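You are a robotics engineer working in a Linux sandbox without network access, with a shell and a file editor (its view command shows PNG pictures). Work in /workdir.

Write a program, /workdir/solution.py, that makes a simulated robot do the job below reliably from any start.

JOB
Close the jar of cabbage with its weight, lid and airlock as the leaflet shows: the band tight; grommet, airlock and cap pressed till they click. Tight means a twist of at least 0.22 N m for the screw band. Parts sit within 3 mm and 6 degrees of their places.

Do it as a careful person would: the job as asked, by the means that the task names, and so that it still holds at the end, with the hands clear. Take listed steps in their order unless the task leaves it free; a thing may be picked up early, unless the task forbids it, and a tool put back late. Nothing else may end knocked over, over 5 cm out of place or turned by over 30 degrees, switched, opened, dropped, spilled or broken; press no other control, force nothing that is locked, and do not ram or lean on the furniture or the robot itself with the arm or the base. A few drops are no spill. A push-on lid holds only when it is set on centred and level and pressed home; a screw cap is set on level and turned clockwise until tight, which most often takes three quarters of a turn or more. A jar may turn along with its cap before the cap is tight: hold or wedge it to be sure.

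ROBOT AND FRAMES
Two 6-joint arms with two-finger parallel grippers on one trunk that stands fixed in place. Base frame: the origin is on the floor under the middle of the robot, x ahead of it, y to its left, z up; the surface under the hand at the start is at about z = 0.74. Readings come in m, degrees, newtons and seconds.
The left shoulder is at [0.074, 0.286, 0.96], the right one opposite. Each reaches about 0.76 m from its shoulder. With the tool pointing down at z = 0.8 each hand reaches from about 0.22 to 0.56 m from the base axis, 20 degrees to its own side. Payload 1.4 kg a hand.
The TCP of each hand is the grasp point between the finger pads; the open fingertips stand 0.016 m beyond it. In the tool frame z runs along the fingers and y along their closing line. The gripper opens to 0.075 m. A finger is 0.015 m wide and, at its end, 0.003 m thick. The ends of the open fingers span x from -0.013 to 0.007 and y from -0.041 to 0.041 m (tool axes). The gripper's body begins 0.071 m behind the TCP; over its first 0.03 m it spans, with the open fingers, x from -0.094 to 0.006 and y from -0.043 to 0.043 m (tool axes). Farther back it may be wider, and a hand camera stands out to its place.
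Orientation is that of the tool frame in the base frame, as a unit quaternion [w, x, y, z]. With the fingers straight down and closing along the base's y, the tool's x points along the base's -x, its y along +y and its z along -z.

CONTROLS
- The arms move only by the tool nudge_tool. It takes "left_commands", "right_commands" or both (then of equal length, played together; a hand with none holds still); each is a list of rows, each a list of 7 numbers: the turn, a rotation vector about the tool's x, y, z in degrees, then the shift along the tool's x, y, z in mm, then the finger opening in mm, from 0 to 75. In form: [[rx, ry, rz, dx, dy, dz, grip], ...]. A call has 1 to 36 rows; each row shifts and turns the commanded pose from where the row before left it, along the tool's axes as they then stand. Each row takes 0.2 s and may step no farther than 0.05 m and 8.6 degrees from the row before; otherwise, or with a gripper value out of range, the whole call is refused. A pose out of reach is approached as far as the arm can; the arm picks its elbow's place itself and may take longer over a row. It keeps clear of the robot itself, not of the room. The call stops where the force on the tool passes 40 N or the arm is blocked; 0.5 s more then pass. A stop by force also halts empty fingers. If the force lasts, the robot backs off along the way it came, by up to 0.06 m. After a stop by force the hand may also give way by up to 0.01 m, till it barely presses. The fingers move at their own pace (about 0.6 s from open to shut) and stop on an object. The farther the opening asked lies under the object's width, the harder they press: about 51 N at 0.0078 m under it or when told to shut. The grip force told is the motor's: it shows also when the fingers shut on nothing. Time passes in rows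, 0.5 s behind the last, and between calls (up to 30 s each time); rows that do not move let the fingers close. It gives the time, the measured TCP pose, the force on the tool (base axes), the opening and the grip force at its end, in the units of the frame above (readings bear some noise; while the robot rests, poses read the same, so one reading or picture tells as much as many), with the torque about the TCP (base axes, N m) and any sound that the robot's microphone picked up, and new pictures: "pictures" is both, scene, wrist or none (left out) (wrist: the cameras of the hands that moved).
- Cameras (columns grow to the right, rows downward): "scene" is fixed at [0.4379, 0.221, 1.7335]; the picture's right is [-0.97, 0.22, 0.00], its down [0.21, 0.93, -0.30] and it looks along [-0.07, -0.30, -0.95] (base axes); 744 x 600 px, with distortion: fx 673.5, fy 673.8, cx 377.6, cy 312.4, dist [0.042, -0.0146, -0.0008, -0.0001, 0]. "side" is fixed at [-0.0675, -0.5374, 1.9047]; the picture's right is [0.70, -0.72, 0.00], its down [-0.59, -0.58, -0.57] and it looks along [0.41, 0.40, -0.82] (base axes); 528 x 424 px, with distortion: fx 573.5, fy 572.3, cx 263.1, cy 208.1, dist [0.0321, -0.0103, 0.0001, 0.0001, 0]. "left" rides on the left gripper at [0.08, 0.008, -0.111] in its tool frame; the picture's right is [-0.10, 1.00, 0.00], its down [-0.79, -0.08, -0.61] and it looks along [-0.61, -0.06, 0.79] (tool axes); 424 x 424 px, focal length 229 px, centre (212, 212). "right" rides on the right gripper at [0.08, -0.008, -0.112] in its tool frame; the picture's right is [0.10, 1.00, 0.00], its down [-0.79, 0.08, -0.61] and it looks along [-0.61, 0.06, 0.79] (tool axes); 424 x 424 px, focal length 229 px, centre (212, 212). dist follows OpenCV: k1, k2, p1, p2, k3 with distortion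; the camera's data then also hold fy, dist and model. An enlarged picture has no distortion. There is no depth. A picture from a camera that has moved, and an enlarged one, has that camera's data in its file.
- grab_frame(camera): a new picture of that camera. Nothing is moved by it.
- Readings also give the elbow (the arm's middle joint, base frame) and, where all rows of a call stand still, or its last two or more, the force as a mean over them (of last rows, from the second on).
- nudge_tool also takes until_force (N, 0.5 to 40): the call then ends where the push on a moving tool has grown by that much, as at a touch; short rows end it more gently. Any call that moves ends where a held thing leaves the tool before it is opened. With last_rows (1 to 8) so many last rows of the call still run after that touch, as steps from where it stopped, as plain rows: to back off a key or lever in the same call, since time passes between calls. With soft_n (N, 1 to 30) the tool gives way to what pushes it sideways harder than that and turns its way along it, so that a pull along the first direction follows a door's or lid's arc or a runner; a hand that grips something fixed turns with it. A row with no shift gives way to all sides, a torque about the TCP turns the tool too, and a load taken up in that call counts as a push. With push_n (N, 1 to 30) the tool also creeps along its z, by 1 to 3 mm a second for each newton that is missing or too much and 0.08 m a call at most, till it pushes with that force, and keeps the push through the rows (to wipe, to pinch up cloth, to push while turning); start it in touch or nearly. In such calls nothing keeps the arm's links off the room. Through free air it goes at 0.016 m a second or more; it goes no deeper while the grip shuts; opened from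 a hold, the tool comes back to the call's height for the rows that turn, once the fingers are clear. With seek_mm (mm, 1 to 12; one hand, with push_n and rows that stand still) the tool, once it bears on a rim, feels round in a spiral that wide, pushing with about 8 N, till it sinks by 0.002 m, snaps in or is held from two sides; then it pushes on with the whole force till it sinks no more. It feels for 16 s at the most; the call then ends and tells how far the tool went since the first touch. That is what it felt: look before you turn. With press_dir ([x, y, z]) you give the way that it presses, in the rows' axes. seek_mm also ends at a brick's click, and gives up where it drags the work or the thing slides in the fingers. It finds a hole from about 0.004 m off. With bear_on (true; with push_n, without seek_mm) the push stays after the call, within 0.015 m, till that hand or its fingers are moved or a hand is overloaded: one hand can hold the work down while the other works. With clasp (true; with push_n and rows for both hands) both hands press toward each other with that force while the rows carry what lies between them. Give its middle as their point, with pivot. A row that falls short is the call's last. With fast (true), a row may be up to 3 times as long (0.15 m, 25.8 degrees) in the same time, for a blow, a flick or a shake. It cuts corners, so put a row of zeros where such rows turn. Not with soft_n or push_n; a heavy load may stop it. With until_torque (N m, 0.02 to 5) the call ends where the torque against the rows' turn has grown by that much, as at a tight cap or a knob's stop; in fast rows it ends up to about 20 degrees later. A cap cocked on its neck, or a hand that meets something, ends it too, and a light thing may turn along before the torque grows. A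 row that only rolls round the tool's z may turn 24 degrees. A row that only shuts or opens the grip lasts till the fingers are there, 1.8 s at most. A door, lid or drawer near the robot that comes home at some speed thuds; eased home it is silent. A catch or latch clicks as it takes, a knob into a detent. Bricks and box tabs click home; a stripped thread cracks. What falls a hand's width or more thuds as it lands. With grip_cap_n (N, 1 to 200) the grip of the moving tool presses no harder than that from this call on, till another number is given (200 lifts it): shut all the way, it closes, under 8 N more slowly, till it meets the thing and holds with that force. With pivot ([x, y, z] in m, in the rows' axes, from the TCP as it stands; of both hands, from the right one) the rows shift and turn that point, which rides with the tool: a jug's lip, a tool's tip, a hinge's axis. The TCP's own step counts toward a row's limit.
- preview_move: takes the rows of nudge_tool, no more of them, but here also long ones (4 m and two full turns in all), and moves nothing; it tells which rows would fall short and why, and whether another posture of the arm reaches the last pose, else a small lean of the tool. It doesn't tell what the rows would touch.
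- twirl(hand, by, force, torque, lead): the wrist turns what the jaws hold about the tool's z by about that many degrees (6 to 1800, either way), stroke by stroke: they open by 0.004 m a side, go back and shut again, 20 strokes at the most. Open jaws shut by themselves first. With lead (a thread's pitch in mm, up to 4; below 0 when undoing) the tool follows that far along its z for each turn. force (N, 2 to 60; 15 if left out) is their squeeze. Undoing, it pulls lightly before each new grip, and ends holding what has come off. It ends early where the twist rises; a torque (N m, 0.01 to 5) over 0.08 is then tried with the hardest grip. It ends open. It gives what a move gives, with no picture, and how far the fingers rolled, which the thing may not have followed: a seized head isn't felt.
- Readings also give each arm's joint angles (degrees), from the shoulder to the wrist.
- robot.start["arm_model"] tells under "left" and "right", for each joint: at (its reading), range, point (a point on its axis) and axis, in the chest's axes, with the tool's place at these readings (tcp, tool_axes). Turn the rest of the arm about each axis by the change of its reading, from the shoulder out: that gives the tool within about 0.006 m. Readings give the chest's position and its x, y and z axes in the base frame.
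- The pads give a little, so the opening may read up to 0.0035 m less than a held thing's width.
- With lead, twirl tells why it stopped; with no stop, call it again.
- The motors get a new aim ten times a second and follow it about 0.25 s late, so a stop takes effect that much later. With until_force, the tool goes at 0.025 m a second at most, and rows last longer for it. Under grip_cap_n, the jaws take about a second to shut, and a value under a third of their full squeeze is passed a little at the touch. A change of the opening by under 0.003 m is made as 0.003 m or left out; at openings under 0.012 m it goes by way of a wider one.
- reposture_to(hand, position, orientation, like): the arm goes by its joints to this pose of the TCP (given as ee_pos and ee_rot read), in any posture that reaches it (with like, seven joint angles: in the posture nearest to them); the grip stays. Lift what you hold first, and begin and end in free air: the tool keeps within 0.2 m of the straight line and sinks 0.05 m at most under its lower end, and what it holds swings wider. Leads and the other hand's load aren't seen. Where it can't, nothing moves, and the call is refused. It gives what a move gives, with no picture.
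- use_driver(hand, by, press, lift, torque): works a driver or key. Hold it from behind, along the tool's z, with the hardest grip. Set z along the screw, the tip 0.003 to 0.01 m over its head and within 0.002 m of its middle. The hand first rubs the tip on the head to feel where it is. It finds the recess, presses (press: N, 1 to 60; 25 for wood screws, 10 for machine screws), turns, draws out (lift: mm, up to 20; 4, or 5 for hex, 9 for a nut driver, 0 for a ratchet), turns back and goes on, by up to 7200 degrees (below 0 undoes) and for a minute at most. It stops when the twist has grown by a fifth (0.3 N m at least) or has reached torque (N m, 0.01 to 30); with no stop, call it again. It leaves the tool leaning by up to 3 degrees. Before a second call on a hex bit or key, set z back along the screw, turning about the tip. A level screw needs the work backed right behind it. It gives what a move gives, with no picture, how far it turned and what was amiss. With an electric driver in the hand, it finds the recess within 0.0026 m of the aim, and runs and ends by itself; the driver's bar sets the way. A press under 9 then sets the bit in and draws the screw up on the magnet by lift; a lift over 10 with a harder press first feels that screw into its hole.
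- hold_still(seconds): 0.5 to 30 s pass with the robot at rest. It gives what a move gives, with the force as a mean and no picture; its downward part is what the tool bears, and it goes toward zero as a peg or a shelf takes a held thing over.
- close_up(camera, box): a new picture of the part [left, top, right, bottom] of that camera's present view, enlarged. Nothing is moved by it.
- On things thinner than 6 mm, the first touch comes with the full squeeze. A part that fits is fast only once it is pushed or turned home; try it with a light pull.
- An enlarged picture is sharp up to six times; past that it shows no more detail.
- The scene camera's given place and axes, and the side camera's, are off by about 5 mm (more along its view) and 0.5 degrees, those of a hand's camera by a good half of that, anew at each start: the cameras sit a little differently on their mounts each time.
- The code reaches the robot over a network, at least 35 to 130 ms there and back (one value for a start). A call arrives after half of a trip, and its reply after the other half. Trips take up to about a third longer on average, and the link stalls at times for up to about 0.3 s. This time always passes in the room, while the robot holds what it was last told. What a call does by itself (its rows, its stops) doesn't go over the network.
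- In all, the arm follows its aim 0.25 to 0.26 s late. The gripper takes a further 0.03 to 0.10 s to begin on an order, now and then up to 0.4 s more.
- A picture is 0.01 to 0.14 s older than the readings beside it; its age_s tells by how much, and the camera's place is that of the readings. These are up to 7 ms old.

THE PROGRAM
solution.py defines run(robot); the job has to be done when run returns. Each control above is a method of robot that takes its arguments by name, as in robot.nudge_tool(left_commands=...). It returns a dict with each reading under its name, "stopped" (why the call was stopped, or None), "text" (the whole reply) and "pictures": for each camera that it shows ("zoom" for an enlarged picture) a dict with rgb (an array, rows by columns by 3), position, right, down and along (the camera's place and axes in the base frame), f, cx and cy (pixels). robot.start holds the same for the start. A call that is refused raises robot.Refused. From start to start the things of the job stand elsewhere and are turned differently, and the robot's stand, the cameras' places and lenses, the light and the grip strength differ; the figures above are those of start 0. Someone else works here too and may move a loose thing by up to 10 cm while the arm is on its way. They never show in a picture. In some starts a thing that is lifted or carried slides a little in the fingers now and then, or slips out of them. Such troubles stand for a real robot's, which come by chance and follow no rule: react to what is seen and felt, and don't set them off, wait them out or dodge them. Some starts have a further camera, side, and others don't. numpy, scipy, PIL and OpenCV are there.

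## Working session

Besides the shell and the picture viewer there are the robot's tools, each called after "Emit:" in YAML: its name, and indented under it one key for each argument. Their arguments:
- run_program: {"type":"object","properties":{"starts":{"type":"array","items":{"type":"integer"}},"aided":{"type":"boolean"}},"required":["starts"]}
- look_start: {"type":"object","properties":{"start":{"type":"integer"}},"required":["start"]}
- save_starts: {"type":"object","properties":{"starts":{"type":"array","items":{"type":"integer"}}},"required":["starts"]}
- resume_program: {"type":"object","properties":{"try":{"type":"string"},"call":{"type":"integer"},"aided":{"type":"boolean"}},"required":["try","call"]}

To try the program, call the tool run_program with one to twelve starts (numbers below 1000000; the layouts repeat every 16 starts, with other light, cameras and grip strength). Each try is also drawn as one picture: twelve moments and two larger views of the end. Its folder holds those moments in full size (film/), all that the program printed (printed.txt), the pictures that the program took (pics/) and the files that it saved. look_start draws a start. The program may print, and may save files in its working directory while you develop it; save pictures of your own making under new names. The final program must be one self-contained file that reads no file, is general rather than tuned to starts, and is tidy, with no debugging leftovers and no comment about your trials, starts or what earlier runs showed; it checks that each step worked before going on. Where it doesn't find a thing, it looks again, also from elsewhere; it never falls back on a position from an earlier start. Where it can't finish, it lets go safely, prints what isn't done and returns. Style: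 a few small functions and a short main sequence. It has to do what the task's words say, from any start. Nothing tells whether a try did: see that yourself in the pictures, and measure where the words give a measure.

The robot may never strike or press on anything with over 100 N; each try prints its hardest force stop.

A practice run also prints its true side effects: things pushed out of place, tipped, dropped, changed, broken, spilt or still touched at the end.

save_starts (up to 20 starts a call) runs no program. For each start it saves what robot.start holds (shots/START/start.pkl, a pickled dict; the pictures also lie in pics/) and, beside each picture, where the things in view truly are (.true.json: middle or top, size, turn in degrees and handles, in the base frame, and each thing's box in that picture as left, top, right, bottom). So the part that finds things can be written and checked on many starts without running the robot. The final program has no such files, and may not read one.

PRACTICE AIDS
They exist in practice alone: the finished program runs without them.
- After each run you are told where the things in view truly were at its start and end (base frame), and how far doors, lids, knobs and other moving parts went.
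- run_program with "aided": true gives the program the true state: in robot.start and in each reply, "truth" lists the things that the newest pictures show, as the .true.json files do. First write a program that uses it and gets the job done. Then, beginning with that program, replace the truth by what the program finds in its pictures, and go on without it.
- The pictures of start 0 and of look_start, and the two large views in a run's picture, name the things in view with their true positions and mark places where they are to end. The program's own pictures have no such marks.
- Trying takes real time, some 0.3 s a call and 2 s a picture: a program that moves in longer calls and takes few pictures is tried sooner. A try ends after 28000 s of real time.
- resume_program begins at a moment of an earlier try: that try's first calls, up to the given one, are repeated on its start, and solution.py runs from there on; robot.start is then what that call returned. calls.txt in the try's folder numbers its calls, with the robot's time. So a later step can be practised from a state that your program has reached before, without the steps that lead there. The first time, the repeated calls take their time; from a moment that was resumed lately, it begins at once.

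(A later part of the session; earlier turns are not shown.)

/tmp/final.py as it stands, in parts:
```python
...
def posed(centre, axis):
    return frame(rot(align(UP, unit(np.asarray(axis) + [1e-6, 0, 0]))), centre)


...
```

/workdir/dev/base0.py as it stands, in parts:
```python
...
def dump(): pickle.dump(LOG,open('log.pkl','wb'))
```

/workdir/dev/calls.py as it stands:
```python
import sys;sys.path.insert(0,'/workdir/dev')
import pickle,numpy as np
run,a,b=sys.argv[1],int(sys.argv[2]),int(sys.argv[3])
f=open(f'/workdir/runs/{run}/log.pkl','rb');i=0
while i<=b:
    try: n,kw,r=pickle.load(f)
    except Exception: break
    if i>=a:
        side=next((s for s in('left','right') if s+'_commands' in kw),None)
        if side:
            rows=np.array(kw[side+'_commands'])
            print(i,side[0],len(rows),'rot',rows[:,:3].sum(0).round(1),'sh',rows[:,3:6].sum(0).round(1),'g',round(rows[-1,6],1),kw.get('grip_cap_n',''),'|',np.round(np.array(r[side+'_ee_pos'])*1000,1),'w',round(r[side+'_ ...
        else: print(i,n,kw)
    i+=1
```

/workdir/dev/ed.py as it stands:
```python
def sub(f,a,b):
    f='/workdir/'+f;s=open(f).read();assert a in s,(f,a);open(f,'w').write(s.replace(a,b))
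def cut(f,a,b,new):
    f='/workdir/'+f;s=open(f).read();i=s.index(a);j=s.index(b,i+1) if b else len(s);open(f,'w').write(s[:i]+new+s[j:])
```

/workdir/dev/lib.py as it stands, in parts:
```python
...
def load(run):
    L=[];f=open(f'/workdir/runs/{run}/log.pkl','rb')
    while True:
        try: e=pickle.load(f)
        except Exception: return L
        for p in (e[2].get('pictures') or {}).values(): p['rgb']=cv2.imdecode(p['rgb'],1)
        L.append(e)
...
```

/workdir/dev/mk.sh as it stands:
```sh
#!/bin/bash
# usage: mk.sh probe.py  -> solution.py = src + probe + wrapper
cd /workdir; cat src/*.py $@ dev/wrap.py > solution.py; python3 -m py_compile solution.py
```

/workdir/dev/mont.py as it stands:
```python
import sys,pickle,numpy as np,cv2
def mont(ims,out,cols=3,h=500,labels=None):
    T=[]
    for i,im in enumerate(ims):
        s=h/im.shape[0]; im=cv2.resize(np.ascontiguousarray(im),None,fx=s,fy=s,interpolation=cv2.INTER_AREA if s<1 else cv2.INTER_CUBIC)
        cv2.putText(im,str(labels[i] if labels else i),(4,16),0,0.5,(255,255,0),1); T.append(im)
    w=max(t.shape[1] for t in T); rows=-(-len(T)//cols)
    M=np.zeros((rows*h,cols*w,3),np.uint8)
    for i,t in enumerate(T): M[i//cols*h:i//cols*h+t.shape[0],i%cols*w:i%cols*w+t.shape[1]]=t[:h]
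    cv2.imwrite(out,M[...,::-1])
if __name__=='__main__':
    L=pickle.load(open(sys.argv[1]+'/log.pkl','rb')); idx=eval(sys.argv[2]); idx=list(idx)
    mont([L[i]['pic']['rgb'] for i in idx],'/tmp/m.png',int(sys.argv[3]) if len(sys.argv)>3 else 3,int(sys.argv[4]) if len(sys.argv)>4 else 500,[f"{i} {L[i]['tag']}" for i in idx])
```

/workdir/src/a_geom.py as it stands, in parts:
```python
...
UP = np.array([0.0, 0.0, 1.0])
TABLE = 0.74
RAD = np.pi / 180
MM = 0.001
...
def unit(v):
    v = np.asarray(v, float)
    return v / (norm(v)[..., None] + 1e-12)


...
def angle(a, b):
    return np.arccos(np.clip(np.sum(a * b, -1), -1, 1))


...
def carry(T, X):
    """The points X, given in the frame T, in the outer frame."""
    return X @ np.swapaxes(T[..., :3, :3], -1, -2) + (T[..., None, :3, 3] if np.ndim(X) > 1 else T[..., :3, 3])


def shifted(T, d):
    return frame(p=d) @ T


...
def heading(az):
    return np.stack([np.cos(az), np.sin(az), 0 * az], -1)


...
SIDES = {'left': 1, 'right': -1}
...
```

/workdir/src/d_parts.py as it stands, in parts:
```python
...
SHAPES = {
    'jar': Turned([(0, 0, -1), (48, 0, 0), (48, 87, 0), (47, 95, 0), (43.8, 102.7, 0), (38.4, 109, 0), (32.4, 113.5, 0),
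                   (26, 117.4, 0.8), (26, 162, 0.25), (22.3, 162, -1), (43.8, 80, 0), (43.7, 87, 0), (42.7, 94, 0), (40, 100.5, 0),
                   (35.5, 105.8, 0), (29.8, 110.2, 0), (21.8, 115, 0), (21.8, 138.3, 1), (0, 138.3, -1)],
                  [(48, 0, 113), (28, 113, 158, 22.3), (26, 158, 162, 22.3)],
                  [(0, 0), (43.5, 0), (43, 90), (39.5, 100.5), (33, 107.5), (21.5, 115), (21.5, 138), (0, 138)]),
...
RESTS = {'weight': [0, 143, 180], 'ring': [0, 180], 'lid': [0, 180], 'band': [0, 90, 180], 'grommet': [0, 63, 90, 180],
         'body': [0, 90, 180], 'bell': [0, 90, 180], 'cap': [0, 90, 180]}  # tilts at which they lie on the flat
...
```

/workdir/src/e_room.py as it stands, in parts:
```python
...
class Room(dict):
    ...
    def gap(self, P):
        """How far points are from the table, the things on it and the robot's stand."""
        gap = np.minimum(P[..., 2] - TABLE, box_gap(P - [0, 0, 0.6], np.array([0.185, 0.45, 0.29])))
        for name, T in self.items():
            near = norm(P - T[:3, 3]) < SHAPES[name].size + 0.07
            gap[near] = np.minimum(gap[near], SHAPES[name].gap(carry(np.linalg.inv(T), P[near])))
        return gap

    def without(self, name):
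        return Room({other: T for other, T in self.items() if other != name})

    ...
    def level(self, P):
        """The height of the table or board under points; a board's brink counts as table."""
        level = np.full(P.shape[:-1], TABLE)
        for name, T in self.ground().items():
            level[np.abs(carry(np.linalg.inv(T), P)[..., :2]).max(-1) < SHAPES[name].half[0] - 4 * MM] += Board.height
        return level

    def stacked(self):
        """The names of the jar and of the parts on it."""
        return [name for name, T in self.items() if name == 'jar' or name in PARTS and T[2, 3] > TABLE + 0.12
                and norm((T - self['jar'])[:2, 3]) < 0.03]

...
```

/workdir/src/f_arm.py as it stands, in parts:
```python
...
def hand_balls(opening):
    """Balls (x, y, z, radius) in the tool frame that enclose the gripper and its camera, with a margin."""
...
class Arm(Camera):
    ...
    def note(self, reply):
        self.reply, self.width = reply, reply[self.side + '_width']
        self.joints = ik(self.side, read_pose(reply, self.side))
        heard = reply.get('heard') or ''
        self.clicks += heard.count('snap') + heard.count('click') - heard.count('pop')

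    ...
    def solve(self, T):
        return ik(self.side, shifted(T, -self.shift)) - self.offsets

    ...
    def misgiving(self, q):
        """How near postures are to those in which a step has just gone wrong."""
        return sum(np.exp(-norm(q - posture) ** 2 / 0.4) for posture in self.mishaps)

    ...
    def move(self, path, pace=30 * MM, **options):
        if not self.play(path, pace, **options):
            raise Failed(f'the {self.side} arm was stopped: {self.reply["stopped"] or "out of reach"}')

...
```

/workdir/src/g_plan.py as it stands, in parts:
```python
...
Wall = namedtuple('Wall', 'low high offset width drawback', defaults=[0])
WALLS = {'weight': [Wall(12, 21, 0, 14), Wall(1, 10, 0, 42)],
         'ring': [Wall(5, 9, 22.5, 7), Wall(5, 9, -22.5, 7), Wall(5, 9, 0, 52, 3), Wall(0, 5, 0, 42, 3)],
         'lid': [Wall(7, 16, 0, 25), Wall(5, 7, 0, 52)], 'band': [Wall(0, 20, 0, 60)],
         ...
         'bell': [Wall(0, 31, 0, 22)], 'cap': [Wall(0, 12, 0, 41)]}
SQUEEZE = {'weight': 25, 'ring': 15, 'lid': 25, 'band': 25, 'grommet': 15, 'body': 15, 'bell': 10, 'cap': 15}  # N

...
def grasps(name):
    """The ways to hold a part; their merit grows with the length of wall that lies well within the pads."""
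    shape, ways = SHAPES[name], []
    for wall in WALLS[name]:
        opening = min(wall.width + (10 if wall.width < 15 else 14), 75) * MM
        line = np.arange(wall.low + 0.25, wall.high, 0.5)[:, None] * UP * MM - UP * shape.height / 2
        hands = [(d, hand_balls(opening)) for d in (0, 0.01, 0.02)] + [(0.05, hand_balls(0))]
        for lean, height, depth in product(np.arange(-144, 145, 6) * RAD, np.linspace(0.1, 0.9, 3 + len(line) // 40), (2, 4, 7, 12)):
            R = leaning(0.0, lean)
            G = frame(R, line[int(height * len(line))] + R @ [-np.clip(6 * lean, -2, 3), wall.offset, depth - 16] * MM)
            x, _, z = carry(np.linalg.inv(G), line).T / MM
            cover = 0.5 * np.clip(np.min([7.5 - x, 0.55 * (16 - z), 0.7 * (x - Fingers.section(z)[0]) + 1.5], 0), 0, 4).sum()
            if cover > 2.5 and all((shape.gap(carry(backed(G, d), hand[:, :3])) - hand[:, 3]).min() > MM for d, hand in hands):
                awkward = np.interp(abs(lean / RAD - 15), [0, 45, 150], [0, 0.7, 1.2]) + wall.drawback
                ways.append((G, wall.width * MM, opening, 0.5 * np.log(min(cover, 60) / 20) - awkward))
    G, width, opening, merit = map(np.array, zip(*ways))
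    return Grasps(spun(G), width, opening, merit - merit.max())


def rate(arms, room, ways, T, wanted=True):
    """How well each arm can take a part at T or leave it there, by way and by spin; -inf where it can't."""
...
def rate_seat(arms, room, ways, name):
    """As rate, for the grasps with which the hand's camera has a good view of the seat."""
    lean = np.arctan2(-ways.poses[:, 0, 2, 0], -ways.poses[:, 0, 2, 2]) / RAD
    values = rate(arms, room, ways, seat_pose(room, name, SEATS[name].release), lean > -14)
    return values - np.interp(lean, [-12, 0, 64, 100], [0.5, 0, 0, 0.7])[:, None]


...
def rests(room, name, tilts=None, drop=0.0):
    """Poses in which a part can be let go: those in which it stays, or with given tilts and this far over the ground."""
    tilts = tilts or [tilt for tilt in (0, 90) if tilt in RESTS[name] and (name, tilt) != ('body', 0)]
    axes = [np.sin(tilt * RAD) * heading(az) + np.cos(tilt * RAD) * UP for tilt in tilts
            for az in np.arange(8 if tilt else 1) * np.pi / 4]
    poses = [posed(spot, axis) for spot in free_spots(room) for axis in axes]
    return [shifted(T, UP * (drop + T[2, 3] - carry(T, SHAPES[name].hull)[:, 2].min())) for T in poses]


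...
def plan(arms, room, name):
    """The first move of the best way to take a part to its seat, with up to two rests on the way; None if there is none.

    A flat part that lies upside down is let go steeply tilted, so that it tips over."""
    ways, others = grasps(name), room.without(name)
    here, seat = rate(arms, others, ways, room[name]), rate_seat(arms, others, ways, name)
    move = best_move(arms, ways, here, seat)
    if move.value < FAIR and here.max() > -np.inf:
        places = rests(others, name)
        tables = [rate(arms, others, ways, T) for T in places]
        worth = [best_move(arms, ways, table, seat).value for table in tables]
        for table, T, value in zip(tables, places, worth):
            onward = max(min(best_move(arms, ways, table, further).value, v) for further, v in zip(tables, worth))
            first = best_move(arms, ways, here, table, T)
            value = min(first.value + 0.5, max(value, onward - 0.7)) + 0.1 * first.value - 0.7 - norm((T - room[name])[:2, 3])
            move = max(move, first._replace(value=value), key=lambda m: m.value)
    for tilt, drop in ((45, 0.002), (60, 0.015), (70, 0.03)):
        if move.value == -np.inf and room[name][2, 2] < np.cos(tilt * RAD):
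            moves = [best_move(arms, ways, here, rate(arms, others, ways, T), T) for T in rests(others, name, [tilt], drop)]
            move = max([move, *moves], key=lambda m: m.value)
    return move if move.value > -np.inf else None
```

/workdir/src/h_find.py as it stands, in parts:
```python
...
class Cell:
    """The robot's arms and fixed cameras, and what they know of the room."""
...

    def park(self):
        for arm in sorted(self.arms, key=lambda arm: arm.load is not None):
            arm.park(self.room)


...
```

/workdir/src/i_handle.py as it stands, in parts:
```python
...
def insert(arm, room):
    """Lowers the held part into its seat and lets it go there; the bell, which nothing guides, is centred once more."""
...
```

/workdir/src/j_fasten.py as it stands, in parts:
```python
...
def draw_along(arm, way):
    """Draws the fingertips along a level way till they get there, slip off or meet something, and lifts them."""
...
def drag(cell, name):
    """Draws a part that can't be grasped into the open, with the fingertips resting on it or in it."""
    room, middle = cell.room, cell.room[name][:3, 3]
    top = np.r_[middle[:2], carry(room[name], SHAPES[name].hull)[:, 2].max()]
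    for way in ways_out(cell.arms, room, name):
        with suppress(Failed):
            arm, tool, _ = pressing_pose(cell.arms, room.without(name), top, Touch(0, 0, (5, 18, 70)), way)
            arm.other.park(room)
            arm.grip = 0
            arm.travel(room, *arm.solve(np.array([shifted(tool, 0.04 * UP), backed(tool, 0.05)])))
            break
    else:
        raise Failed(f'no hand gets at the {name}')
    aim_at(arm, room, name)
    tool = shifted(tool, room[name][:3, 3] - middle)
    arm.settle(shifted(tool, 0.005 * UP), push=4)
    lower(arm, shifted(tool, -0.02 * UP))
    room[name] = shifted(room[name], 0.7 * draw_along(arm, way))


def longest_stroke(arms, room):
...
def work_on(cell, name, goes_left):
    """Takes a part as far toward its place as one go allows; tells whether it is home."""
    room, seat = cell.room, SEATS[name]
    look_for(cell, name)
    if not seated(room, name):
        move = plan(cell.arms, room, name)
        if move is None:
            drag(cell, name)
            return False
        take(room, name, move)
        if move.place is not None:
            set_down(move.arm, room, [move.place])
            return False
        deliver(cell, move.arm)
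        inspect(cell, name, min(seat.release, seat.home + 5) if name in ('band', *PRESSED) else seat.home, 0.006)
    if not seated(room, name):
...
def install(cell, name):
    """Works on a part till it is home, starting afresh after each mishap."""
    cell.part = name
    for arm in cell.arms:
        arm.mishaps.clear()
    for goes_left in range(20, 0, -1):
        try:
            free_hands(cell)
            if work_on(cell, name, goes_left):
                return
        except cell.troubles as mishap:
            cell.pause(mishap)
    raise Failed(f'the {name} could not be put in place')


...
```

```bash
cd /workdir && cat dev/h5.py | head -40; cat dev/lib.py | head -40
```

```text
__name__='x'
exec(open('/workdir/dev/h3.py').read())
O=[s for s,h in pickle.load(open('/workdir/dev/hem0.pkl','rb'))+pickle.load(open('/workdir/dev/hem1.pkl','rb')) if not h and s[1:3]!=('ring',180)]
@cache
def rough(name):
    shape,ways=SHAPES[name],[]
    for wall in WALLS[name]:
        opening=min(wall.width+10,75)*MM
        line=np.arange(wall.low+.25,wall.high,.5)[:,None]*UP*MM-UP*shape.height/2
        for lean,side,height,depth in product(np.arange(-180,180,15)*RAD,(-30,-15,0,15,30),(.15,.5,.85),(2,6)):
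            R=leaning(0.,lean)
            G=frame(R,line[int(height*len(line))]+R@[-np.clip(6*np.sin(lean),-2,3),wall.offset,depth-16]*MM)
            G=turned(G,side*RAD*R[:,0],line[int(height*len(line))]+R@[0,wall.offset*MM,0])
            if all((shape.gap(carry(backed(G,d),h[:,:3]))-h[:,3]).min()>MM for d,h in [(d,hand_balls(opening)) for d in (0,.01,.02)]): ways.append((G,wall.width*MM,opening,0))
    G,w,o,m=map(np.array,zip(*ways));return Grasps(spun(G),w,o,m)
def sweeps(arms,room,name,opening):
    others=room.without(name);T=room[name];P=carry(T,SHAPES[name].hull);hand=hand_balls(opening);mid=T[:3,3];n=0
    az,lean=(v.ravel() for v in np.meshgrid(np.arange(-180,180,10)*RAD,np.arange(0,71,10)*RAD));R=leaning(az,lean)
    gap=lambda room,S:(room.gap(carry(S,hand[:,:3]))-hand[:,3]).min(-1)
    og=lambda Q:min(SHAPES[k].gap(carry(np.linalg.inv(S),Q)).min() for k,S in others.items())
    for way in heading(np.arange(24)*np.pi/12):
        g=[og(P+d*way) for d in (0,.01,.02,.035)]
        if min(g[1:])<min(g[0],3*MM)-MM or SHAPES['jar'].gap(carry(np.linalg.inv(room['jar']),P+.035*way)).min()<SHAPES['jar'].gap(carry(np.linalg.inv(room['jar']),P)).min()+.008: continue
        for extra in (.006,.012,.02):
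            tip=np.r_[mid[:2],P[:,2].min()+.004]+way*(((P-mid)@way).min()-extra)
            S=frame(R,tip-R@FINGERTIPS);stops=np.array([S,shifted(S,.035*UP),shifted(S,way*(.02+extra)/2),shifted(S,way*(.03+extra))])
            ok=(gap(room,stops[:2]).min(0)>MM)&(gap(others,stops[2:]).min(0)>MM)
            for arm in arms:
                if ok.any(): q=arm.solve(stops[:,ok]);n+=(np.minimum(arm.leeway(q),4*arm.elbow_room(others,q)).min(0)>3*RAD).sum()
    return n
k=int(sys.argv[1])
for s in O[k::2]:
    arms,room=world(s);name=s[1];d=(s[4]-room['jar'])[:2,3]
    r=np.isfinite(rate(arms,room.without(name),rough(name),room[name])).sum()
    try: top=np.r_[s[4][:2,3],carry(s[4],SHAPES[name].hull)[:,2].max()];pressing_pose(arms,room.without(name),top,Touch(0,0,(5,18,70)),.02*UP);t=1
    except Failed: t=0
    print(name,s[2],round(s[3]*1000),'az',round(np.degrees(np.arctan2(d[1],d[0]))),'jar',room['jar'][:2,3],'rough',r,'sweep',sweeps(arms,room,name,0),'top',t,flush=True)
import glob,pickle,sys,json,time,os
for _f in sorted(glob.glob('/workdir/src/*.py')): exec(compile(open(_f).read(),_f,'exec'))
sys.path.insert(0,'/workdir/dev')
from mont import mont
np.set_printoptions(precision=2,suppress=True,linewidth=200)
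TN={'fermenting jar':'jar','clay weight':'weight','sealing ring':'ring','pierced lid':'lid','screw band':'band','rubber grommet':'grommet','airlock body':'body','float bell':'bell','airlock cap':'cap','lid board':'lid board','airlock board':'airlock board','airlock leaflet':'leaflet'}
def truth(n):
    t={}
    for k in (n%16,n%16+16):
        for f in glob.glob(f'/workdir/shots/{k}/pics/*.true.json'):
            t.update({TN[x['name']]:x for x in json.load(open(f))['things'] if x['name'] in TN})
    return t
def overlay(v,items,crop=None,z=1,gamma=0.7):
    im=cv2.resize((255*(v.rgb/255.)**gamma).astype(np.uint8),None,fx=z,fy=z,interpolation=cv2.INTER_CUBIC)
    for sh,T in items:
        X,u,n,w,_=v.outline(sh,T)
        for p,k in zip((u+.5)*z-.5,w): cv2.circle(im,tuple(np.round(p*16).astype(int)),10,(0,255,0) if k>=1 else (255,0,255),-1,cv2.LINE_AA,4)
    if crop:
        sh,T=items[0];r=sh.size*v.scale(T[:3,3])*crop*z;c=v.pixel(T[:3,3])*z
        im=cv2.warpAffine(im,np.array([[1,0,int(r-c[0])],[0,1,int(r-c[1])]],float),(int(2*r),int(2*r)))
    return im
def grid(v,T,R,H,k=8,gamma=.7):
    a=T[:3,2];e=unit(np.cross(a,v.eye-T[:3,3]));r,h=np.meshgrid(np.arange(-R*k,R*k)/k,np.arange((H+5)*k,-5*k,-1)/k)
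    u=v.pixel(T[:3,3]+(r[...,None]*e+(h[...,None]-H/2)*a)*MM).astype(np.float32)
    im=cv2.remap((255*(v.rgb/255)**gamma).astype(np.uint8),u,None,cv2.INTER_CUBIC)
    for hh in range(0,int(H)+5,5):
        y=int((H+5-hh)*k);cv2.putText(im,str(hh),(0,y+4),0,.4,(255,255,0))
        for rr in range(-int(R//5)*5,int(R),5): cv2.circle(im,(int((R+rr)*k),y),1,(255,0,0),-1)
    return im
def sub(f,a,b):
    s=open(f).read();assert a in s,(f,a);open(f,'w').write(s.replace(a,b))
def dots(v,sh,T,crop=1.25,size=330,more=()):
    z=size/(2*crop*sh.size*v.scale(T[:3,3]));c=v.pixel(T[:3,3]);A=np.array([[z,0,size/2-c[0]*z],[0,z,size/2-c[1]*z]])
    im=cv2.warpAffine(np.clip(255*(v.rgb/255)**.8,0,255).astype(np.uint8),A,(size,size),flags=cv2.INTER_CUBIC)
    for sh,T in [(sh,T),*more]:
      X,u,n,w,_=v.outline(sh,T)
      if len(X)==0: continue
      sp=max(.13*sh.step*v.scale(T[:3,3]),1);o,s=v.crossings(u,n,int(2.5*sp)+2);m=(s*np.exp(-.5*(o/sp)**2)).max(1)
      for p,k in zip(u@A[:,:2].T+A[:,2],m): cv2.circle(im,tuple(np.round(p*16).astype(int)),20,(int(255*(1-k)),int(255*k),0),-1,cv2.LINE_AA,4)
    return im
```

```bash
cd /workdir && cat > dev/w2.py <<'E'
exec(open('/workdir/dev/lib.py').read())
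def state(run,part):
    A,R,start,n=pickle.load(open(f'/workdir/runs/{run}/state_{part}.pkl','rb'))
    class Rb: Refused=KeyError
    Rb.start=start
    cell=Cell(Rb)
    for a,d in zip(cell.arms+cell.cameras,A): a.__dict__.update(d)
    cell.room.update(R)
    for a in cell.arms: a.mishaps.clear();a.joints=a.aim=a.meant=np.radians([80,-15,95,70,0,0])*[SIDES[a.side],1,1,1,1,1]
    return cell
E
cat > dev/w3.py <<'E'
exec(open('/workdir/dev/w2.py').read())
cell=state('062_start163','cap');room,arms=cell.room,cell.arms;name='cap'
ways,others=grasps(name),room.without(name)
lean=np.round(np.arctan2(-ways.poses[:,0,2,0],-ways.poses[:,0,2,2])/RAD)
print(sorted(set(lean)))
def L(v): return [sorted(set(lean[np.isfinite(x).any(1)].astype(int).tolist())) for x in v]
seat=rate_seat(arms,others,ways,name);print('seat',L(seat))
for x in (.39,.46):
    T=posed(np.array([x,-.378,TABLE+.006]),-UP);here=rate(arms,others,ways,T);print('here',x,L(here))
for T in rests(others,name):
    print(T[:3,3],T[:3,2],L(rate(arms,others,ways,T)))
E
OMP_NUM_THREADS=1 python3 dev/w3.py | cut -c1-330
```

```text
[np.float64(-144.0), np.float64(-138.0), np.float64(-132.0), np.float64(-126.0), np.float64(-120.0), np.float64(-114.0), np.float64(-108.0), np.float64(-102.0), np.float64(-96.0), np.float64(-90.0), np.float64(-84.0), np.float64(-78.0), np.float64(-72.0), np.float64(-66.0), np.float64(-60.0), np.float64(-54.0), np.float64(-48.0)
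seat [[36, 42, 48, 54, 60, 66, 72, 78, 84, 90, 96], [18, 24, 30, 36, 42, 48, 54, 60, 66, 72, 78, 84, 90, 96]]
here 0.39 [[], [-144, -138, -132]]
here 0.46 [[], [-144, -138, -132]]
[0.38 0.14 0.76] [0. 0. 1.] [[-36, -30, -24, -18, -12, -6, 0, 6, 12, 18, 24, 30, 36, 42, 48, 54], [-36, -30, -24, -18, -12, 18, 24, 30, 36, 42, 48, 54]]
[0.38 0.14 0.78] [1. 0. 0.] [[72, 78, 84, 90, 96, 102, 108, 114, 120], [-114, 84, 90, 96, 102, 108, 114, 120]]
[0.38 0.14 0.78] [0.71 0.71 0.  ] [[-132, -126, -120, -114, -108, -102, -96, -90, -84, -78, -72, 54, 60, 66, 72, 78, 84, 90, 96, 102, 108, 114, 120, 126, 132, 138, 144], [108, 114, 120, 126, 132, 138, 144]]
[0.38 0.14 0.78] [0. 1. 0.] [[-108, -102, -96, -90, -84, -78, -72, -66, -60, -54, -48, -42, -36, 48, 54, 60, 66, 72, 78, 84, 90, 96], [90, 96, 102, 108, 114, 120, 126]]
[0.38 0.14 0.78] [-0.71  0.71  0.  ] [[-102, -96, -90, -84, -78, -72, -66, -60, -54, -48, -42, -36], [-102, -96, -90, -84, -78, -72, -66, -60, -54, 60, 66, 72, 78, 84, 90, 96, 102, 108, 114, 120, 126, 132, 138]]
[0.38 0.14 0.78] [-1.  0.  0.] [[-108, -102, -96, -90, -84, -78, -72, -66], [-96, -90, -84, -78, -72, -66, 60]]
[0.38 0.14 0.78] [-0.71 -0.71  0.  ] [[-126, -120, -114, -108, -102, -96, -90, -84, -78, -72, -66, -60, -54, -48, -42, -36, 48, 54, 60, 66, 72, 78, 84, 90, 96, 102, 108, 114], [-72, -66, -60, -54, -48, -42, -36]]
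[0.38 0.14 0.78] [ 0. -1.  0.] [[-132, -126, -120, -114, -108, -102, -96, -90, -84, 72, 78, 84, 90, 96, 102, 108, 114, 120, 126, 132, 138, 144], [-90, -84, -78, -72, -66, -60]]
[0.38 0.14 0.78] [ 0.71 -0.71  0.  ] [[78, 84, 90, 96, 102, 108, 114, 120, 126, 132, 138, 144], [-120, -114, -108, -102, -96, -90, -84, -78, -72, -66, -60, -54, -48, -42, 72, 78, 84, 90, 96, 102, 108, 114, 120, 126]]
[0.38 0.26 0.75] [0. 0. 1.] [[-36, -30, -24, -18, -12, -6, 0, 6, 12, 18, 24, 30, 36, 42, 48], [42, 48]]
[0.38 0.26 0.76] [1. 0. 0.] [[72, 78, 84, 90, 96, 102, 108, 114, 120], [-102]]
[0.38 0.26 0.76] [0.71 0.71 0.  ] [[-120, -114, -108, -102, -96, -90, 60, 66, 72, 78, 84, 90, 96, 102, 108, 114, 120, 126, 132, 138, 144], [126, 132, 138, 144]]
[0.38 0.26 0.76] [0. 1. 0.] [[-120, -114, -108, -102, -96, -90, -84, -78, -72, -66, -60, -54, -48, -42, 54, 60, 66, 72, 78, 84, 90, 96, 102, 108, 114, 120], [120, 126, 132, 138]]
[0.38 0.26 0.76] [-0.71  0.71  0.  ] [[-114, -108, -102, -96, -90, -84, -78, -72, -66, -60, -54, -48, -42], [-90, 108, 114, 120, 126, 132]]
[0.38 0.26 0.76] [-1.  0.  0.] [[-108, -102, -96, -90, -84, -78, -72, -66], [78]]
[0.38 0.26 0.76] [-0.71 -0.71  0.  ] [[-120, -114, -108, -102, -96, -90, -84, -78, -72, -66, -60, -54, -48, -42, 60, 66, 72, 78, 84, 90, 96], [-54, -48, -42]]
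[0.38 0.26 0.76] [ 0. -1.  0.] [[-126, -120, -114, -108, -102, -96, -90, -84, -78, -72, -66, -60, 66, 72, 78, 84, 90, 96, 102, 108, 114, 120, 126, 132, 138, 144], [-60, -54, -48]]
[0.38 0.26 0.76] [ 0.71 -0.71  0.  ] [[66, 72, 78, 84, 90, 96, 102, 108, 114, 120, 126, 132, 138, 144], [-84, -78, 102, 108]]
[ 0.4  -0.4   0.75] [0. 0. 1.] [[], [-36, -30, -24, -18, -12, -6, 0, 6, 12, 18, 24, 30, 36, 42, 48]]
[ 0.4  -0.4   0.76] [1. 0. 0.] [[], [72, 78, 84, 90, 96, 102, 108, 114, 120, 126, 132]]
[ 0.4  -0.4   0.76] [0.71 0.71 0.  ] [[], [-126, -120, -114, -108, -102, -96, -90, -84, -78, 60, 66, 72, 78, 84, 90, 96, 102, 108, 114, 120, 126, 132, 138, 144]]
[ 0.4  -0.4   0.76] [0. 1. 0.] [[], [-126, -120, -114, -108, -102, -96, -90, -84, -78, -72, -66, -60, -54, -48, 60, 66, 72, 78, 84, 90, 96, 102, 108, 114]]
[ 0.4  -0.4   0.76] [-0.71  0.71  0.  ] [[], [-114, -108, -102, -96, -90, -84, -78, -72, -66, -60, -54, -48, -42]]
[ 0.4  -0.4   0.76] [-1.  0.  0.] [[], [-108, -102, -96, -90, -84, -78, -72, -66, -60, -54]]
[ 0.4  -0.4   0.76] [-0.71 -0.71  0.  ] [[], [-120, -114, -108, -102, -96, -90, -84, -78, -72, -66, -60, -54, -48, -42, 54, 60, 66, 72, 78, 84, 90, 96, 102]]
[ 0.4  -0.4   0.76] [ 0. -1.  0.] [[], [-120, -114, -108, -102, -96, -90, -84, -78, -72, -66, 54, 60, 66, 72, 78, 84, 90, 96, 102, 108, 114, 120, 126, 132, 138]]
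[ 0.4  -0.4   0.76] [ 0.71 -0.71  0.  ] [[], [66, 72, 78, 84, 90, 96, 102, 108, 114, 120, 126, 132, 138, 144]]
```

```bash
cd /workdir && python3 dev/calls.py 062_start160 186 193 | cut -c1-150;  python3 dev/calls.py 062_start160 214 220 | cut -c1-150; grep -h "plan.* w 52\|plan.* w 42" runs/0[3-6]*/out.txt | wc -l;  grep -l "plan.* w 52\|plan.* w 42" runs/0[3-6]*/out.txt; for f in runs/0[456]*/out.txt; do grep -h "located cap\|plan.*w 41" $f | grep -A1 "plan.*(array" | grep located | sed "s|^|$f|" ; done | cut -c1-130
```

```text
186 l 1 rot [ 0.3 -0.2 -0.1] sh [-0.1 -1.5 -0.2] g 66.0  | [433.   20.6 765.2] w 65.5 0.2 [-0.9, -0.4, -0.3]  
187 l 1 rot [ 0.3 -0.1 -0.2] sh [ 0.2 -1.9  0.3] g 66.0  | [432.4  20.4 765.2] w 65.5 0.1 [0.0, 0.7, 0.3]  
188 l 1 rot [0.1 0.  0. ] sh [ 0.4 -1.3  0.1] g 66.0  | [431.4  20.8 764.4] w 65.5 0.2 [0.9, 0.6, 0.5]  
189 l 1 rot [-0. -0. -0.] sh [ 0. -0. -0.] g 47.0 15 | [431.   21.8 764.1] w 46.7 0.3 [-1.7, -0.2, 1.5]  
190 l 2 rot [-0. -0. -0.] sh [ 0. -0. -0.] g 47.0  | [430.7  21.1 764.3] w 45.2 0.2 [-0.1, 0.1, 0.2]  
191 l 1 rot [-0. -0. -0.] sh [ 0. -0. -0.] g 66.0  | [430.7  21.2 764.3] w 66.4 0.0 [-0.3, -0.7, 0.6]  
192 l 1 rot [ 0.2 -0.  -0.3] sh [ 0.6 -0.5  0.1] g 66.0  | [430.9  21.5 764.2] w 66.4 0.0 [0.0, -0.4, 0.7]  
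193 r 1 rot [-0.2 -0.3 -0. ] sh [ 0.7  0.9 -0.4] g 75.0  | [ 106.7 -560.3 1086.5] w 74.5 0.1 [0.1, -0.6, 1.5]  
214 l 1 rot [-0.3 -0.1 -0.2] sh [ 0.7 -0.9  2. ] g 66.0  | [434.8  17.6 766.7] w 66.4 0.2 [0.2, 0.2, 0.7]  
215 l 1 rot [ 0.5  0.3 -0.4] sh [ 1.3 -2.2  0.3] g 66.0  | [432.7  17.9 765.6] w 66.4 0.0 [-1.9, 0.7, 0.8]  
216 l 1 rot [-0. -0. -0.] sh [0. 0. 0.] g 47.0 15 | [431.5  18.5 765.3] w 45.8 0.7 [0.6, -0.4, 1.3]  
217 l 2 rot [-0. -0. -0.] sh [0. 0. 0.] g 47.0  | [431.5  18.5 765.3] w 45.8 0.9 [-0.4, 1.1, 1.0]  
218 l 1 rot [-0. -0. -0.] sh [0. 0. 0.] g 66.0  | [431.4  18.4 765.2] w 65.8 0.0 [-0.4, 0.7, 0.3]  
219 l 1 rot [ 0.1  0.3 -0.1] sh [-0.1 -1.4  0.2] g 66.0  | [431.5  18.1 765.4] w 65.8 0.2 [-0.2, -0.5, 0.2]  
220 r 1 rot [-0.   0.1  0.2] sh [-0.6 -0.1  0.3] g 75.0  | [ 106.5 -560.  1086.2] w 74.5 0.1 [0.4, -0.2, 0.9]  
26
runs/033_start86/out.txt
runs/041_start99/out.txt
runs/054_start105/out.txt
runs/054_start116/out.txt
runs/062_start160/out.txt
runs/047_start112/out.txt  [880] located cap [ -32.6 -354.5   -0.5] t0 TRUE [ -29. -358.   -0.] t0
runs/047_start115/out.txt  [1092] located cap [ -96.  -332.1   -0.1] t0 TRUE [ -99. -329.   -0.] t0
runs/047_start116/out.txt  [902] located cap [-44.7 228.4  31.8] t91 TRUE [-46. 227.  33.] t90
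runs/047_start116/out.txt  [964] located cap [-48.3 229.5  32.2] t91 TRUE [-50. 228.  33.] t90
runs/050_start128/out.txt  [869] located cap [ -63.7 -232.3   13.3] t49 TRUE [ -65. -231.   13.] t49
runs/050_start128/out.txt  [917] located cap [ -63.7 -232.3   13.3] t49 TRUE [ -65. -231.   13.] t49
runs/050_start128/out.txt  [966] located cap [ -63.7 -232.4   13.2] t49 TRUE [ -65. -231.   13.] t49
runs/050_start128/out.txt  [985] located cap [ -63.7 -232.3   13.4] t49 TRUE [ -65. -231.   13.] t49
runs/050_start128/out.txt  [1032] located cap [ -63.8 -232.5   12.9] t49 TRUE [ -65. -231.   13.] t49
runs/050_start128/out.txt  [1079] located cap [ -63.8 -232.6   12.7] t49 TRUE [ -65. -231.   13.] t49
runs/050_start128/out.txt  [1126] located cap [ -63.7 -232.3   13.3] t49 TRUE [ -65. -231.   13.] t49
runs/050_start128/out.txt  [1173] located cap [ -63.7 -232.3   13.3] t49 TRUE [ -65. -231.   13.] t49
runs/050_start128/out.txt  [1220] located cap [ -63.7 -232.3   13.3] t49 TRUE [ -65. -231.   13.] t49
runs/050_start128/out.txt  [1267] located cap [ -63.6 -232.3   13.4] t50 TRUE [ -65. -231.   13.] t49
runs/050_start128/out.txt  [1315] located cap [ -63.7 -232.4   13.3] t49 TRUE [ -65. -231.   13.] t49
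runs/050_start131/out.txt  [919] located cap [ -12.1 -337.5   -0.3] t0 TRUE [ -11. -335.   -0.] t0
runs/050_start132/out.txt  [906] located cap [-25.8 221.   32.2] t90 TRUE [-29. 220.  33.] t90
runs/051_start128/out.txt  [865] located cap [-106.2 -340.    -0.5] t0 TRUE [-107. -337.   -0.] t0
runs/052_start132/out.txt  [896] located cap [-18.4 221.2  32.5] t90 TRUE [-21. 220.  33.] t90
runs/056_start147/out.txt  [892] located cap [-105.7 -336.8   13.5] t90 TRUE [-102. -337.   15.] t90
runs/056_start148/out.txt  [1048] located cap [-100.6  273.1   33.2] t90 TRUE [-99. 272.  33.] t90
runs/062_start163/out.txt  [977] located cap [ -21.9 -319.5   -0.1] t180 TRUE [ -23. -321.   -0.] t180
runs/062_start164/out.txt  [916] located cap [-146.3 -200.1    0.4] t180 TRUE [-145. -200.   -0.] t180
```

```bash
cd /workdir && python3 - <<'E'
import sys; sys.path.insert(0,'dev')
from ed import *
sub('src/g_plan.py',"Wall(5, 9, -22.5, 7), Wall(5, 9, 0, 52, 3), Wall(0, 5, 0, 42, 3)],","Wall(5, 9, -22.5, 7), Wall(0, 5, 20.2, 3, 3), Wall(0, 5, -20.2, 3, 3)],")
sub('src/g_plan.py',"""    tilts = tilts or [tilt for tilt in (0, 90) if tilt in RESTS[name] and (name, tilt) != ('body', 0)]
""","""    tilts = tilts or STEADY.get(name, [0])
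""")
sub('src/g_plan.py',"""SQUEEZE = {""","""# tilts at which parts are set down, if not just upright; on its edge, a part is steadiest leaning a little to its closed end
STEADY = {'band': [0, 94], 'grommet': [0, 90], 'body': [90], 'bell': [0, 90], 'cap': [0, 94]}
SQUEEZE = {""")
E
cat > dev/w4.py <<'E'
exec(open('/workdir/dev/w2.py').read())
rng=np.random.default_rng(int(sys.argv[1]));_rate=rate;memo={}
def rate(arms,room,ways,T,wanted=True):
    k=T.round(5).tobytes()
    if k not in memo: memo[k]=_rate(arms,room,ways,T,wanted)
    return memo[k]
def sample(room,name,tilt):
    others=room.without(name)
    while 1:
        p=np.array([rng.uniform(.26,.6),rng.uniform(-.42,.42),0]);T=posed(p,np.sin(tilt*RAD)*heading(rng.uniform(0,7))+np.cos(tilt*RAD)*UP)
        P=carry(T,SHAPES[name].hull);lv=others.level(P)
        if np.ptp(lv)>0: continue
        T=shifted(T,UP*(lv[0]-P[:,2].min()))
        if others.gap(carry(T,SHAPES[name].hull)+2*MM*UP).min()>0: return T
def settle_(name,T):
    t=angle(T[:3,2],UP)/RAD
    if 1<t<80: T=posed(T[:3,3],UP)
    elif 80<t<100: T=posed(T[:3,3],unit(T[:3,2]*[1,1,0]))
    P=carry(T,SHAPES[name].hull);return shifted(T,UP*(cell.room.level(T[None,:3,3])[0]-P[:,2].min()))
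out=[]
for run in sys.argv[2].split(','):
  for name in sys.argv[3].split(','):
    cell=state(run,name);room,arms=cell.room,cell.arms;memo.clear();t0=time.time();res={}
    for tilt in RESTS[name]:
        if (name,tilt)==('body',0): continue
        s=''
        for k in range(int(sys.argv[4])):
            T0=room[name]=sample(room,name,tilt)
            for n in range(5):
                m=plan(arms,room,name)
                if m is None or m.place is None: break
                room[name]=settle_(name,m.place)
            c='L' if m is not None and m.place is not None else str(n) if m is not None else 'x' if n==0 and rate(arms,None,None,room[name]).max()==-np.inf else 'N' if n==0 else 'S'
            s+=c;out.append((run,name,tilt,T0,c))
        res[tilt]=s
    print(run[-3:],name,res,round(time.time()-t0),flush=True)
pickle.dump(out,open(f'/workdir/dev/mc{sys.argv[1]}.pkl','wb'))
E
export OMP_NUM_THREADS=1; (timeout 560 python3 dev/w4.py 0 062_start163 cap,ring,band,lid 12 > /tmp/a0 2>&1 &) ; timeout 560 python3 dev/w4.py 1 062_start170 cap,weight,grommet,bell,body 12 > /tmp/a1 2>&1; cat /tmp/a0 /tmp/a1
```

```text
163 cap {0: '0000x0100000', 90: '010011101x00', 180: '111111111111'} 59
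163 ring {0: '000000000000', 180: 'xxxxxxxxxxxx'} 24
163 band {0: '000000000000', 90: '1x1100110111', 180: '111111111111'} 101
170 cap {0: '000000000000', 90: '000001001100', 180: '111111111111'} 19
170 weight {0: '000000000000', 143: '1111111N1N11', 180: 'NNNNNNNNNN1N'} 64
170 grommet {0: '000000000000', 63: '00000x000100', 90: '110011000000', 180: 'N111111N1111'} 91
170 bell {0: '000000000000', 90: '111111001110', 180: '111111111111'} 30
170 body {90: '000001100010', 180: '111111111111'} 27
```

```bash
cd /workdir && cat /tmp/a0 | tail -1; sed -i 's/Wall(0, 5, 20.2, 3, 3), Wall(0, 5, -20.2, 3, 3)/Wall(0, 8, 22, 5, 2), Wall(0, 8, -22, 5, 2)/' src/g_plan.py; export OMP_NUM_THREADS=1; (timeout 500 python3 dev/w4.py 0 062_start163 ring 12 > /tmp/a0 2>&1 &) ; timeout 500 python3 dev/w4.py 1 062_start170 ring,lid 10 > /tmp/a1 2>&1; cat /tmp/a0 /tmp/a1
```

```text
163 lid {0: '000000000000', 180: '1NNNNN11N1NN'} 50
163 ring {0: '000000000000', 180: 'xxxxxxxxxxxx'} 42
170 ring {0: '0000000000', 180: 'xxxxxxxxxx'} 39
170 lid {0: '0000000000', 180: 'NNNNNNN1NN'} 50
```

```bash
cd /workdir && cat > dev/w5.py <<'E'
exec(open('/workdir/dev/w2.py').read())
ways=grasps('ring');G=ways.poses[:,0]
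lean=np.round(np.arctan2(-G[:,2,0],-G[:,2,2])/RAD)
T=posed(np.array([.4,.2,TABLE+.0045]),-UP)
for g,l,w,o,m in zip(G,lean,ways.width,ways.opening,ways.merit):
    if abs(l)>=126 and g[1,3]>0:
        h=hand_balls(o);print(l,w,round(m,1),round((carry(T@g,h[:,:3])[:,2]-h[:,3]).min()/MM-740,1),end=' | ')
E
OMP_NUM_THREADS=1 python3 dev/w5.py | cut -c1-2500
```

```text
-144.0 0.005 -3.5 0.3 | 
```

```bash
cd /workdir && sed -i 's/np.clip(6 \* lean, -2, 3)/np.clip(6 * np.tan(lean), -2, 3)/' src/g_plan.py; OMP_NUM_THREADS=1 python3 dev/w5.py | cut -c1-1500; echo; export OMP_NUM_THREADS=1; (timeout 540 python3 dev/w4.py 0 062_start163 cap,ring,band,lid 12 > /tmp/a0 2>&1 &) ; timeout 540 python3 dev/w4.py 1 062_start170 cap,weight,grommet,bell,body 12 > /tmp/a1 2>&1; sleep 20; cat /tmp/a0 /tmp/a1
```

```text
-144.0 0.007 -1.6 -1.2 | -144.0 0.007 -1.2 -3.7 | -144.0 0.007 -1.7 -1.6 | -144.0 0.007 -1.4 -3.2 | -144.0 0.007 -1.1 -5.7 | -144.0 0.007 -1.5 -3.1 | -138.0 0.007 -1.6 -1.2 | -138.0 0.007 -1.2 -3.5 | -138.0 0.007 -1.7 -1.7 | -132.0 0.007 -1.6 -1.2 | -144.0 0.005 -3.5 3.3 | -144.0 0.005 -3.0 0.8 | -144.0 0.005 -3.3 1.4 | -144.0 0.005 -3.0 -0.2 | -144.0 0.005 -3.0 -1.6 | -144.0 0.005 -2.8 -3.2 | -138.0 0.005 -3.5 3.3 | -138.0 0.005 -3.1 1.0 | -138.0 0.005 -3.3 1.3 | -138.0 0.005 -3.0 -0.2 | -138.0 0.005 -2.8 -2.5 | -132.0 0.005 -4.0 4.7 | -132.0 0.005 -3.4 3.3 | -132.0 0.005 -3.1 1.3 | -132.0 0.005 -3.0 -0.2 | -126.0 0.005 -3.9 -9.8 | -126.0 0.005 -3.4 -11.0 | -126.0 0.005 -3.1 -12.8 | 

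163 cap {0: '0000x0100000', 90: '010011101x00', 180: '111111111111'} 63
163 ring {0: '000000000000', 180: '11N111N11N1N'} 38
163 band {0: '000000000000', 90: '111100110111', 180: '111111111111'} 36
163 lid {0: '000000000000', 180: '1NNNNN11N1NN'} 49
170 cap {0: '000000000000', 90: '000001001100', 180: '111111111111'} 20
170 weight {0: '000000000000', 143: '1111111N1N11', 180: 'NN11N11N1111'} 64
170 grommet {0: '000000000000', 63: '00000x000100', 90: '110012000000', 180: 'N111111N1111'} 92
170 bell {0: '000000000000', 90: '111111001110', 180: '111111111111'} 27
170 body {90: '000001100010', 180: '111111111111'} 27
```

```bash
cd /workdir && python3 - <<'E'
import sys; sys.path.insert(0,'dev')
from ed import *
sub('src/g_plan.py',"((45, 0.002), (60, 0.015), (70, 0.03)):","((45, 0.002), (60, 0.015), (70, 0.03), (70, 0.05)):")
sub('src/j_fasten.py',"""        if move is None:
            drag(cell, name)""","""        if move is None or name not in room.stacked() and move.arm.misgiving(move.arm.solve(room[name] @ move.pick)) > 2.5:
            drag(cell, name)""")
sub('src/j_fasten.py',"""    room[name] = shifted(room[name], 0.7 * draw_along(arm, way))
""","""    room[name] = shifted(room[name], 0.7 * draw_along(arm, way))
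    cell.start_afresh()
""")
sub('src/j_fasten.py',"""    cell.part = name
    for arm in cell.arms:
        arm.mishaps.clear()
""","""    cell.part = name
    cell.forget_mishaps()
""")
sub('src/j_fasten.py',"cell.start_afresh()","cell.forget_mishaps()")
sub('src/h_find.py',"""    def park(self):""","""    def forget_mishaps(self):
        for arm in self.arms:
            arm.mishaps.clear()

    def park(self):""")
E
cat > dev/parked.py <<'E'


_inst=install
_ci0=Cell.__init__
def _c0(s,robot): _ci0(s,robot)
def install(cell,name):
    if not globals().get('DONE'):
        globals()['DONE']=1
        for a in cell.arms:
            a.note(SPY._r.start);rest=np.radians([80,-15,95,70,0,0])*[SIDES[a.side],1,1,1,1,1]
            a.aim=a.meant=rest if np.abs(a.joints-rest).max()<3*RAD else a.joints;a.lead=np.zeros(6);a.load=None
        cell.room.pop(name,None)
    _inst(cell,name)
E
export OMP_NUM_THREADS=1; (timeout 300 python3 dev/w4.py 0 062_start163 lid 8 > /tmp/a0 2>&1 &) ; timeout 300 python3 dev/w4.py 1 062_start170 lid,ring 8 > /tmp/a1 2>&1; cat /tmp/a0 /tmp/a1; echo "062_start160 ring ring" > dev/resume.txt; dev/mk.sh dev/parked.py
```

```text
163 lid {0: '00000000', 180: '11111111'} 58
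170 lid {0: '00000000', 180: '11111x11'} 58
170 ring {0: '00000000', 180: '11111111'} 40
```

Emit:
resume_program:
  try: "062_start160"
  call: 154
  aided: true

```text
start 160: the program ran to its end; ended at 592 s after 201 calls; force stops 0; side effects: none; picture: runs/063_start160/film.png
truly, at the start (base frame, m): fermenting jar middle [0.416, -0.057, 0.821], turned -108.0 degrees; clay weight middle [0.484, 0.08, 0.768], turned -101.0 degrees; sealing ring middle [0.527, 0.19, 0.762], turned 180.0 degrees; pierced lid middle [0.34, 0.094, 0.761], turned 22.0 degrees; float bell middle [0.511, -0.32, 0.756], turned -43.0 degrees; screw band middle [0.383, 0.229, 0.763], turned -133.0 degrees; rubber grommet middle [0.512, -0.262, 0.748], turned -57.0 degrees; airlock body middle [0.459, -0.158, 0.757], turned 87.0 degrees; airlock cap middle [0.352, -0.287, 0.758], turned -79.0 degrees; airlock board middle [0.43, -0.26, 0.749], turned -90.0 degrees; lid board middle [0.448, 0.134, 0.749], turned -101.0 degrees
truly, at the end (base frame, m): fermenting jar middle [0.416, -0.057, 0.821], turned -108.0 degrees; clay weight middle [0.416, -0.057, 0.888], turned -126.0 degrees; sealing ring middle [0.416, -0.056, 0.901], turned -128.0 degrees; pierced lid middle [0.34, 0.094, 0.761], turned 22.0 degrees; float bell middle [0.511, -0.32, 0.756], turned -43.0 degrees; screw band middle [0.382, 0.229, 0.763], turned -133.0 degrees; rubber grommet middle [0.512, -0.262, 0.748], turned -57.0 degrees; airlock body middle [0.459, -0.158, 0.757], turned 87.0 degrees; airlock cap middle [0.352, -0.287, 0.758], turned -79.0 degrees
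```

```bash
cd /workdir && grep -v 'register\|measure\|jar 0\|recognise' runs/063_start160/out.txt | cut -c1-170 | head -50
```

```text
===== ring 103 cpu 0
ring: the ring is not seen on the jar
  [124] located ring [10.2 75.3  0.8] t0 TRUE [11. 76. -0.] t0
  [124] NO PLAN
  [124] pressing left lean 45 most 10
  [127] aim ring 0.81 [12.9 75.9  0.7] t1 TRUE [11. 76. -0.] t0
  [144] lowered, left 10.5 [ 0.6  0.4 10.5 -0.4  0.3  0.1]
  [175] located ring [-10.5  78.7   0.6] t0 TRUE [-9. 79. -0.] t0
  [175] plan left lean 48 w 7.0 [-22.94  -5.27  14.51] value 1.25 None
ring: the ring is not where it was
  [189] located ring [-10.7  78.7   0.4] t0 TRUE [-9. 79. -0.] t0
  [189] plan right lean 0 w 7.0 [-21.4    6.95  16.75] value 1.02 None
  [195] aim ring 0.64 [-14.1  76.2   5.6] t1 TRUE [-9. 79. -0.] t0
  [210] took ring width 8.1 35.1
  [257] lowered, left 2.2 [-0.6 -0.3  2.2 -0.2  0.5 -0. ]
  [296] lowered, left 0.3 [-1.3 -1.   0.3 -0.1  0.4 -0.1]
  [301] INSPECT ring [  0.1 157.1   0.3] TRUE [  0.   1. 156.] t0
the jar is closed
calls 304 cpu 47
```

```bash
cd /workdir && sed -n '/===== cap/,$p' runs/062_start163/out.txt | grep -n "" | sed -n '1,14p' | cut -c1-120; sed -n 960,972p runs/062_start163/calls.txt | tr '\n' ';'; python3 dev/calls.py 062_start163 955 969 | cut -c1-140
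```

```text
1:===== cap 922 cpu 228
2:  [926] jar 0.65 [-0.   -0.01] [0.415, -0.058, 0.821] 147.0 0
3:  [931] recognise cap 2 sh 0.87 ev 2.4 riv 1.3 t50 [ 0.35 -0.3 ]
4:  [934] recognise cap 3 sh 0.80 ev 3.3 riv 1.7 t50 [ 0.35 -0.3 ]
5:  [934] located cap [ -60.4 -252.2   13.1] t50 TRUE [ -62. -254.   13.] t50
6:  [934] plan right lean -72 w 41.0 [ 3.12 -0.66  7.84] value 0.85 (array([ 0.4 , -0.4 ,  0.76]), array([0., 1., 0.]))
7:  [937] aim cap 0.83 [ -60.7 -253.4   10.6] t50 TRUE [ -62. -254.   13.] t50
8:  [948] took cap width 40.3 14.2
9:  [964] lowered, left 1.3 [ 0.5  0.2  1.3 -0.3 -0.   0.1]
10:  [969] jar 0.65 [-0.01  0.01] [0.415, -0.058, 0.821] 147.0 0
11:  [974] recognise cap 2 sh 0.82 ev 1.4 riv 0.9 t180 [ 0.39 -0.38]
12:  [977] recognise cap 3 sh 0.77 ev 6.7 riv 3.5 t180 [ 0.39 -0.37]
13:  [977] located cap [ -21.9 -319.5   -0.1] t180 TRUE [ -23. -321.   -0.] t180
14:  [977] NO PLAN
960 1359.4 s nudge_tool;961 1360.2 s nudge_tool;962 1361.0 s nudge_tool;963 1361.7 s nudge_tool;964 1362.5 s nudge_tool;965 1363.5 s nudge_tool;966 1364.2 s nudge_tool;967 1366.4 s nudge_tool;968 1372.0 s nudge_tool;969 1372.1 s close_up;970 1372.5 s close_up;971 1372.7 s close_up;972 1379.1 s nudge_tool;955 r 1 rot [ 0.1  0.1 -0. ] sh [ 0.5 -0.7  1.8] g 36.0  | [ 399.8 -399.5  767. ] w 40.3 13.6 [1.9, 0.2, 0.3]  
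956 r 1 rot [ 0.   0.1 -0. ] sh [ 1.  -0.2  1.7] g 36.0  | [ 399.7 -398.4  764.2] w 40.3 13.0 [0.2, -0.5, 0.7]  
957 r 1 rot [0. 0. 0.] sh [ 0.7 -0.3  2.7] g 36.0  | [ 400.1 -398.4  762.7] w 40.3 13.6 [-0.1, 0.5, 0.3]  
958 r 1 rot [0. 0. 0.] sh [-0. -0. -0.] g 36.0  | [ 400.2 -398.3  762.6] w 40.3 13.6 [-0.7, 0.0, 1.8]  
959 r 1 rot [ 0.6  0.2 -0.2] sh [ 1.4 -2.9  1.4] g 36.0  | [ 400.1 -398.4  762.5] w 40.3 13.9 [-0.1, -0.6, 3.0]  
960 r 1 rot [ 0.6  0.2 -0.2] sh [ 1.4 -2.9  1.4] g 36.0  | [ 399.9 -398.5  762.3] w 40.3 13.8 [-1.9, 0.2, 3.3]  
961 r 1 rot [ 0.5  0.2 -0.2] sh [ 1.4 -2.8  1.4] g 36.0  | [ 400.  -398.5  762.2] w 40.3 13.4 [-0.1, -0.5, 6.6]  
962 r 1 rot [ 0.5  0.3 -0.2] sh [ 1.4 -2.9  1.4] g 36.0  | [ 400.  -398.2  762.1] w 40.3 13.4 [-1.0, 0.2, 6.8]  
963 r 1 rot [ 0.5  0.2 -0.1] sh [ 1.3 -2.9  1.4] g 36.0  | [ 400.  -398.4  762.1] w 40.3 13.9 [-1.5, -0.2, 7.0]  
964 r 1 rot [-1.1 -0.4  0.3] sh [-3.   5.7 -3.7] g 36.0  | [ 400.4 -398.3  762.5] w 40.3 13.4 [-0.8, 0.5, 7.0]  
965 r 1 rot [ 0. -0. -0.] sh [0. 0. 0.] g 55.0  | [ 396.  -397.5  758.9] w 55.3 0.0 [-0.3, -1.0, 5.4]  
966 r 1 rot [-0.8 -0.8  0.3] sh [-2.5  4.3 -1.8] g 55.0  | [ 396.4 -397.1  759.2] w 55.3 0.2 [-0.9, -0.5, 2.9]  
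967 r 8 rot [ 0.1  0.  -0. ] sh [  2.6  -0.3 -60.1] g 55.0  | [ 384.8 -377.8  807.2] w 55.3 0.1 [-0.5, 0.3, -1.5]  
968 r 25 rot [  1.1 -13.4 -12.1] sh [-251.7 -261.3 -240.5] g 55.0  | [ 106.8 -564.1 1082.1] w 55.3 0.0 [1.0, -0.2, -0.8]  
969 close_up {'camera': 'scene', 'box': [300, 233, 481, 414]}
```

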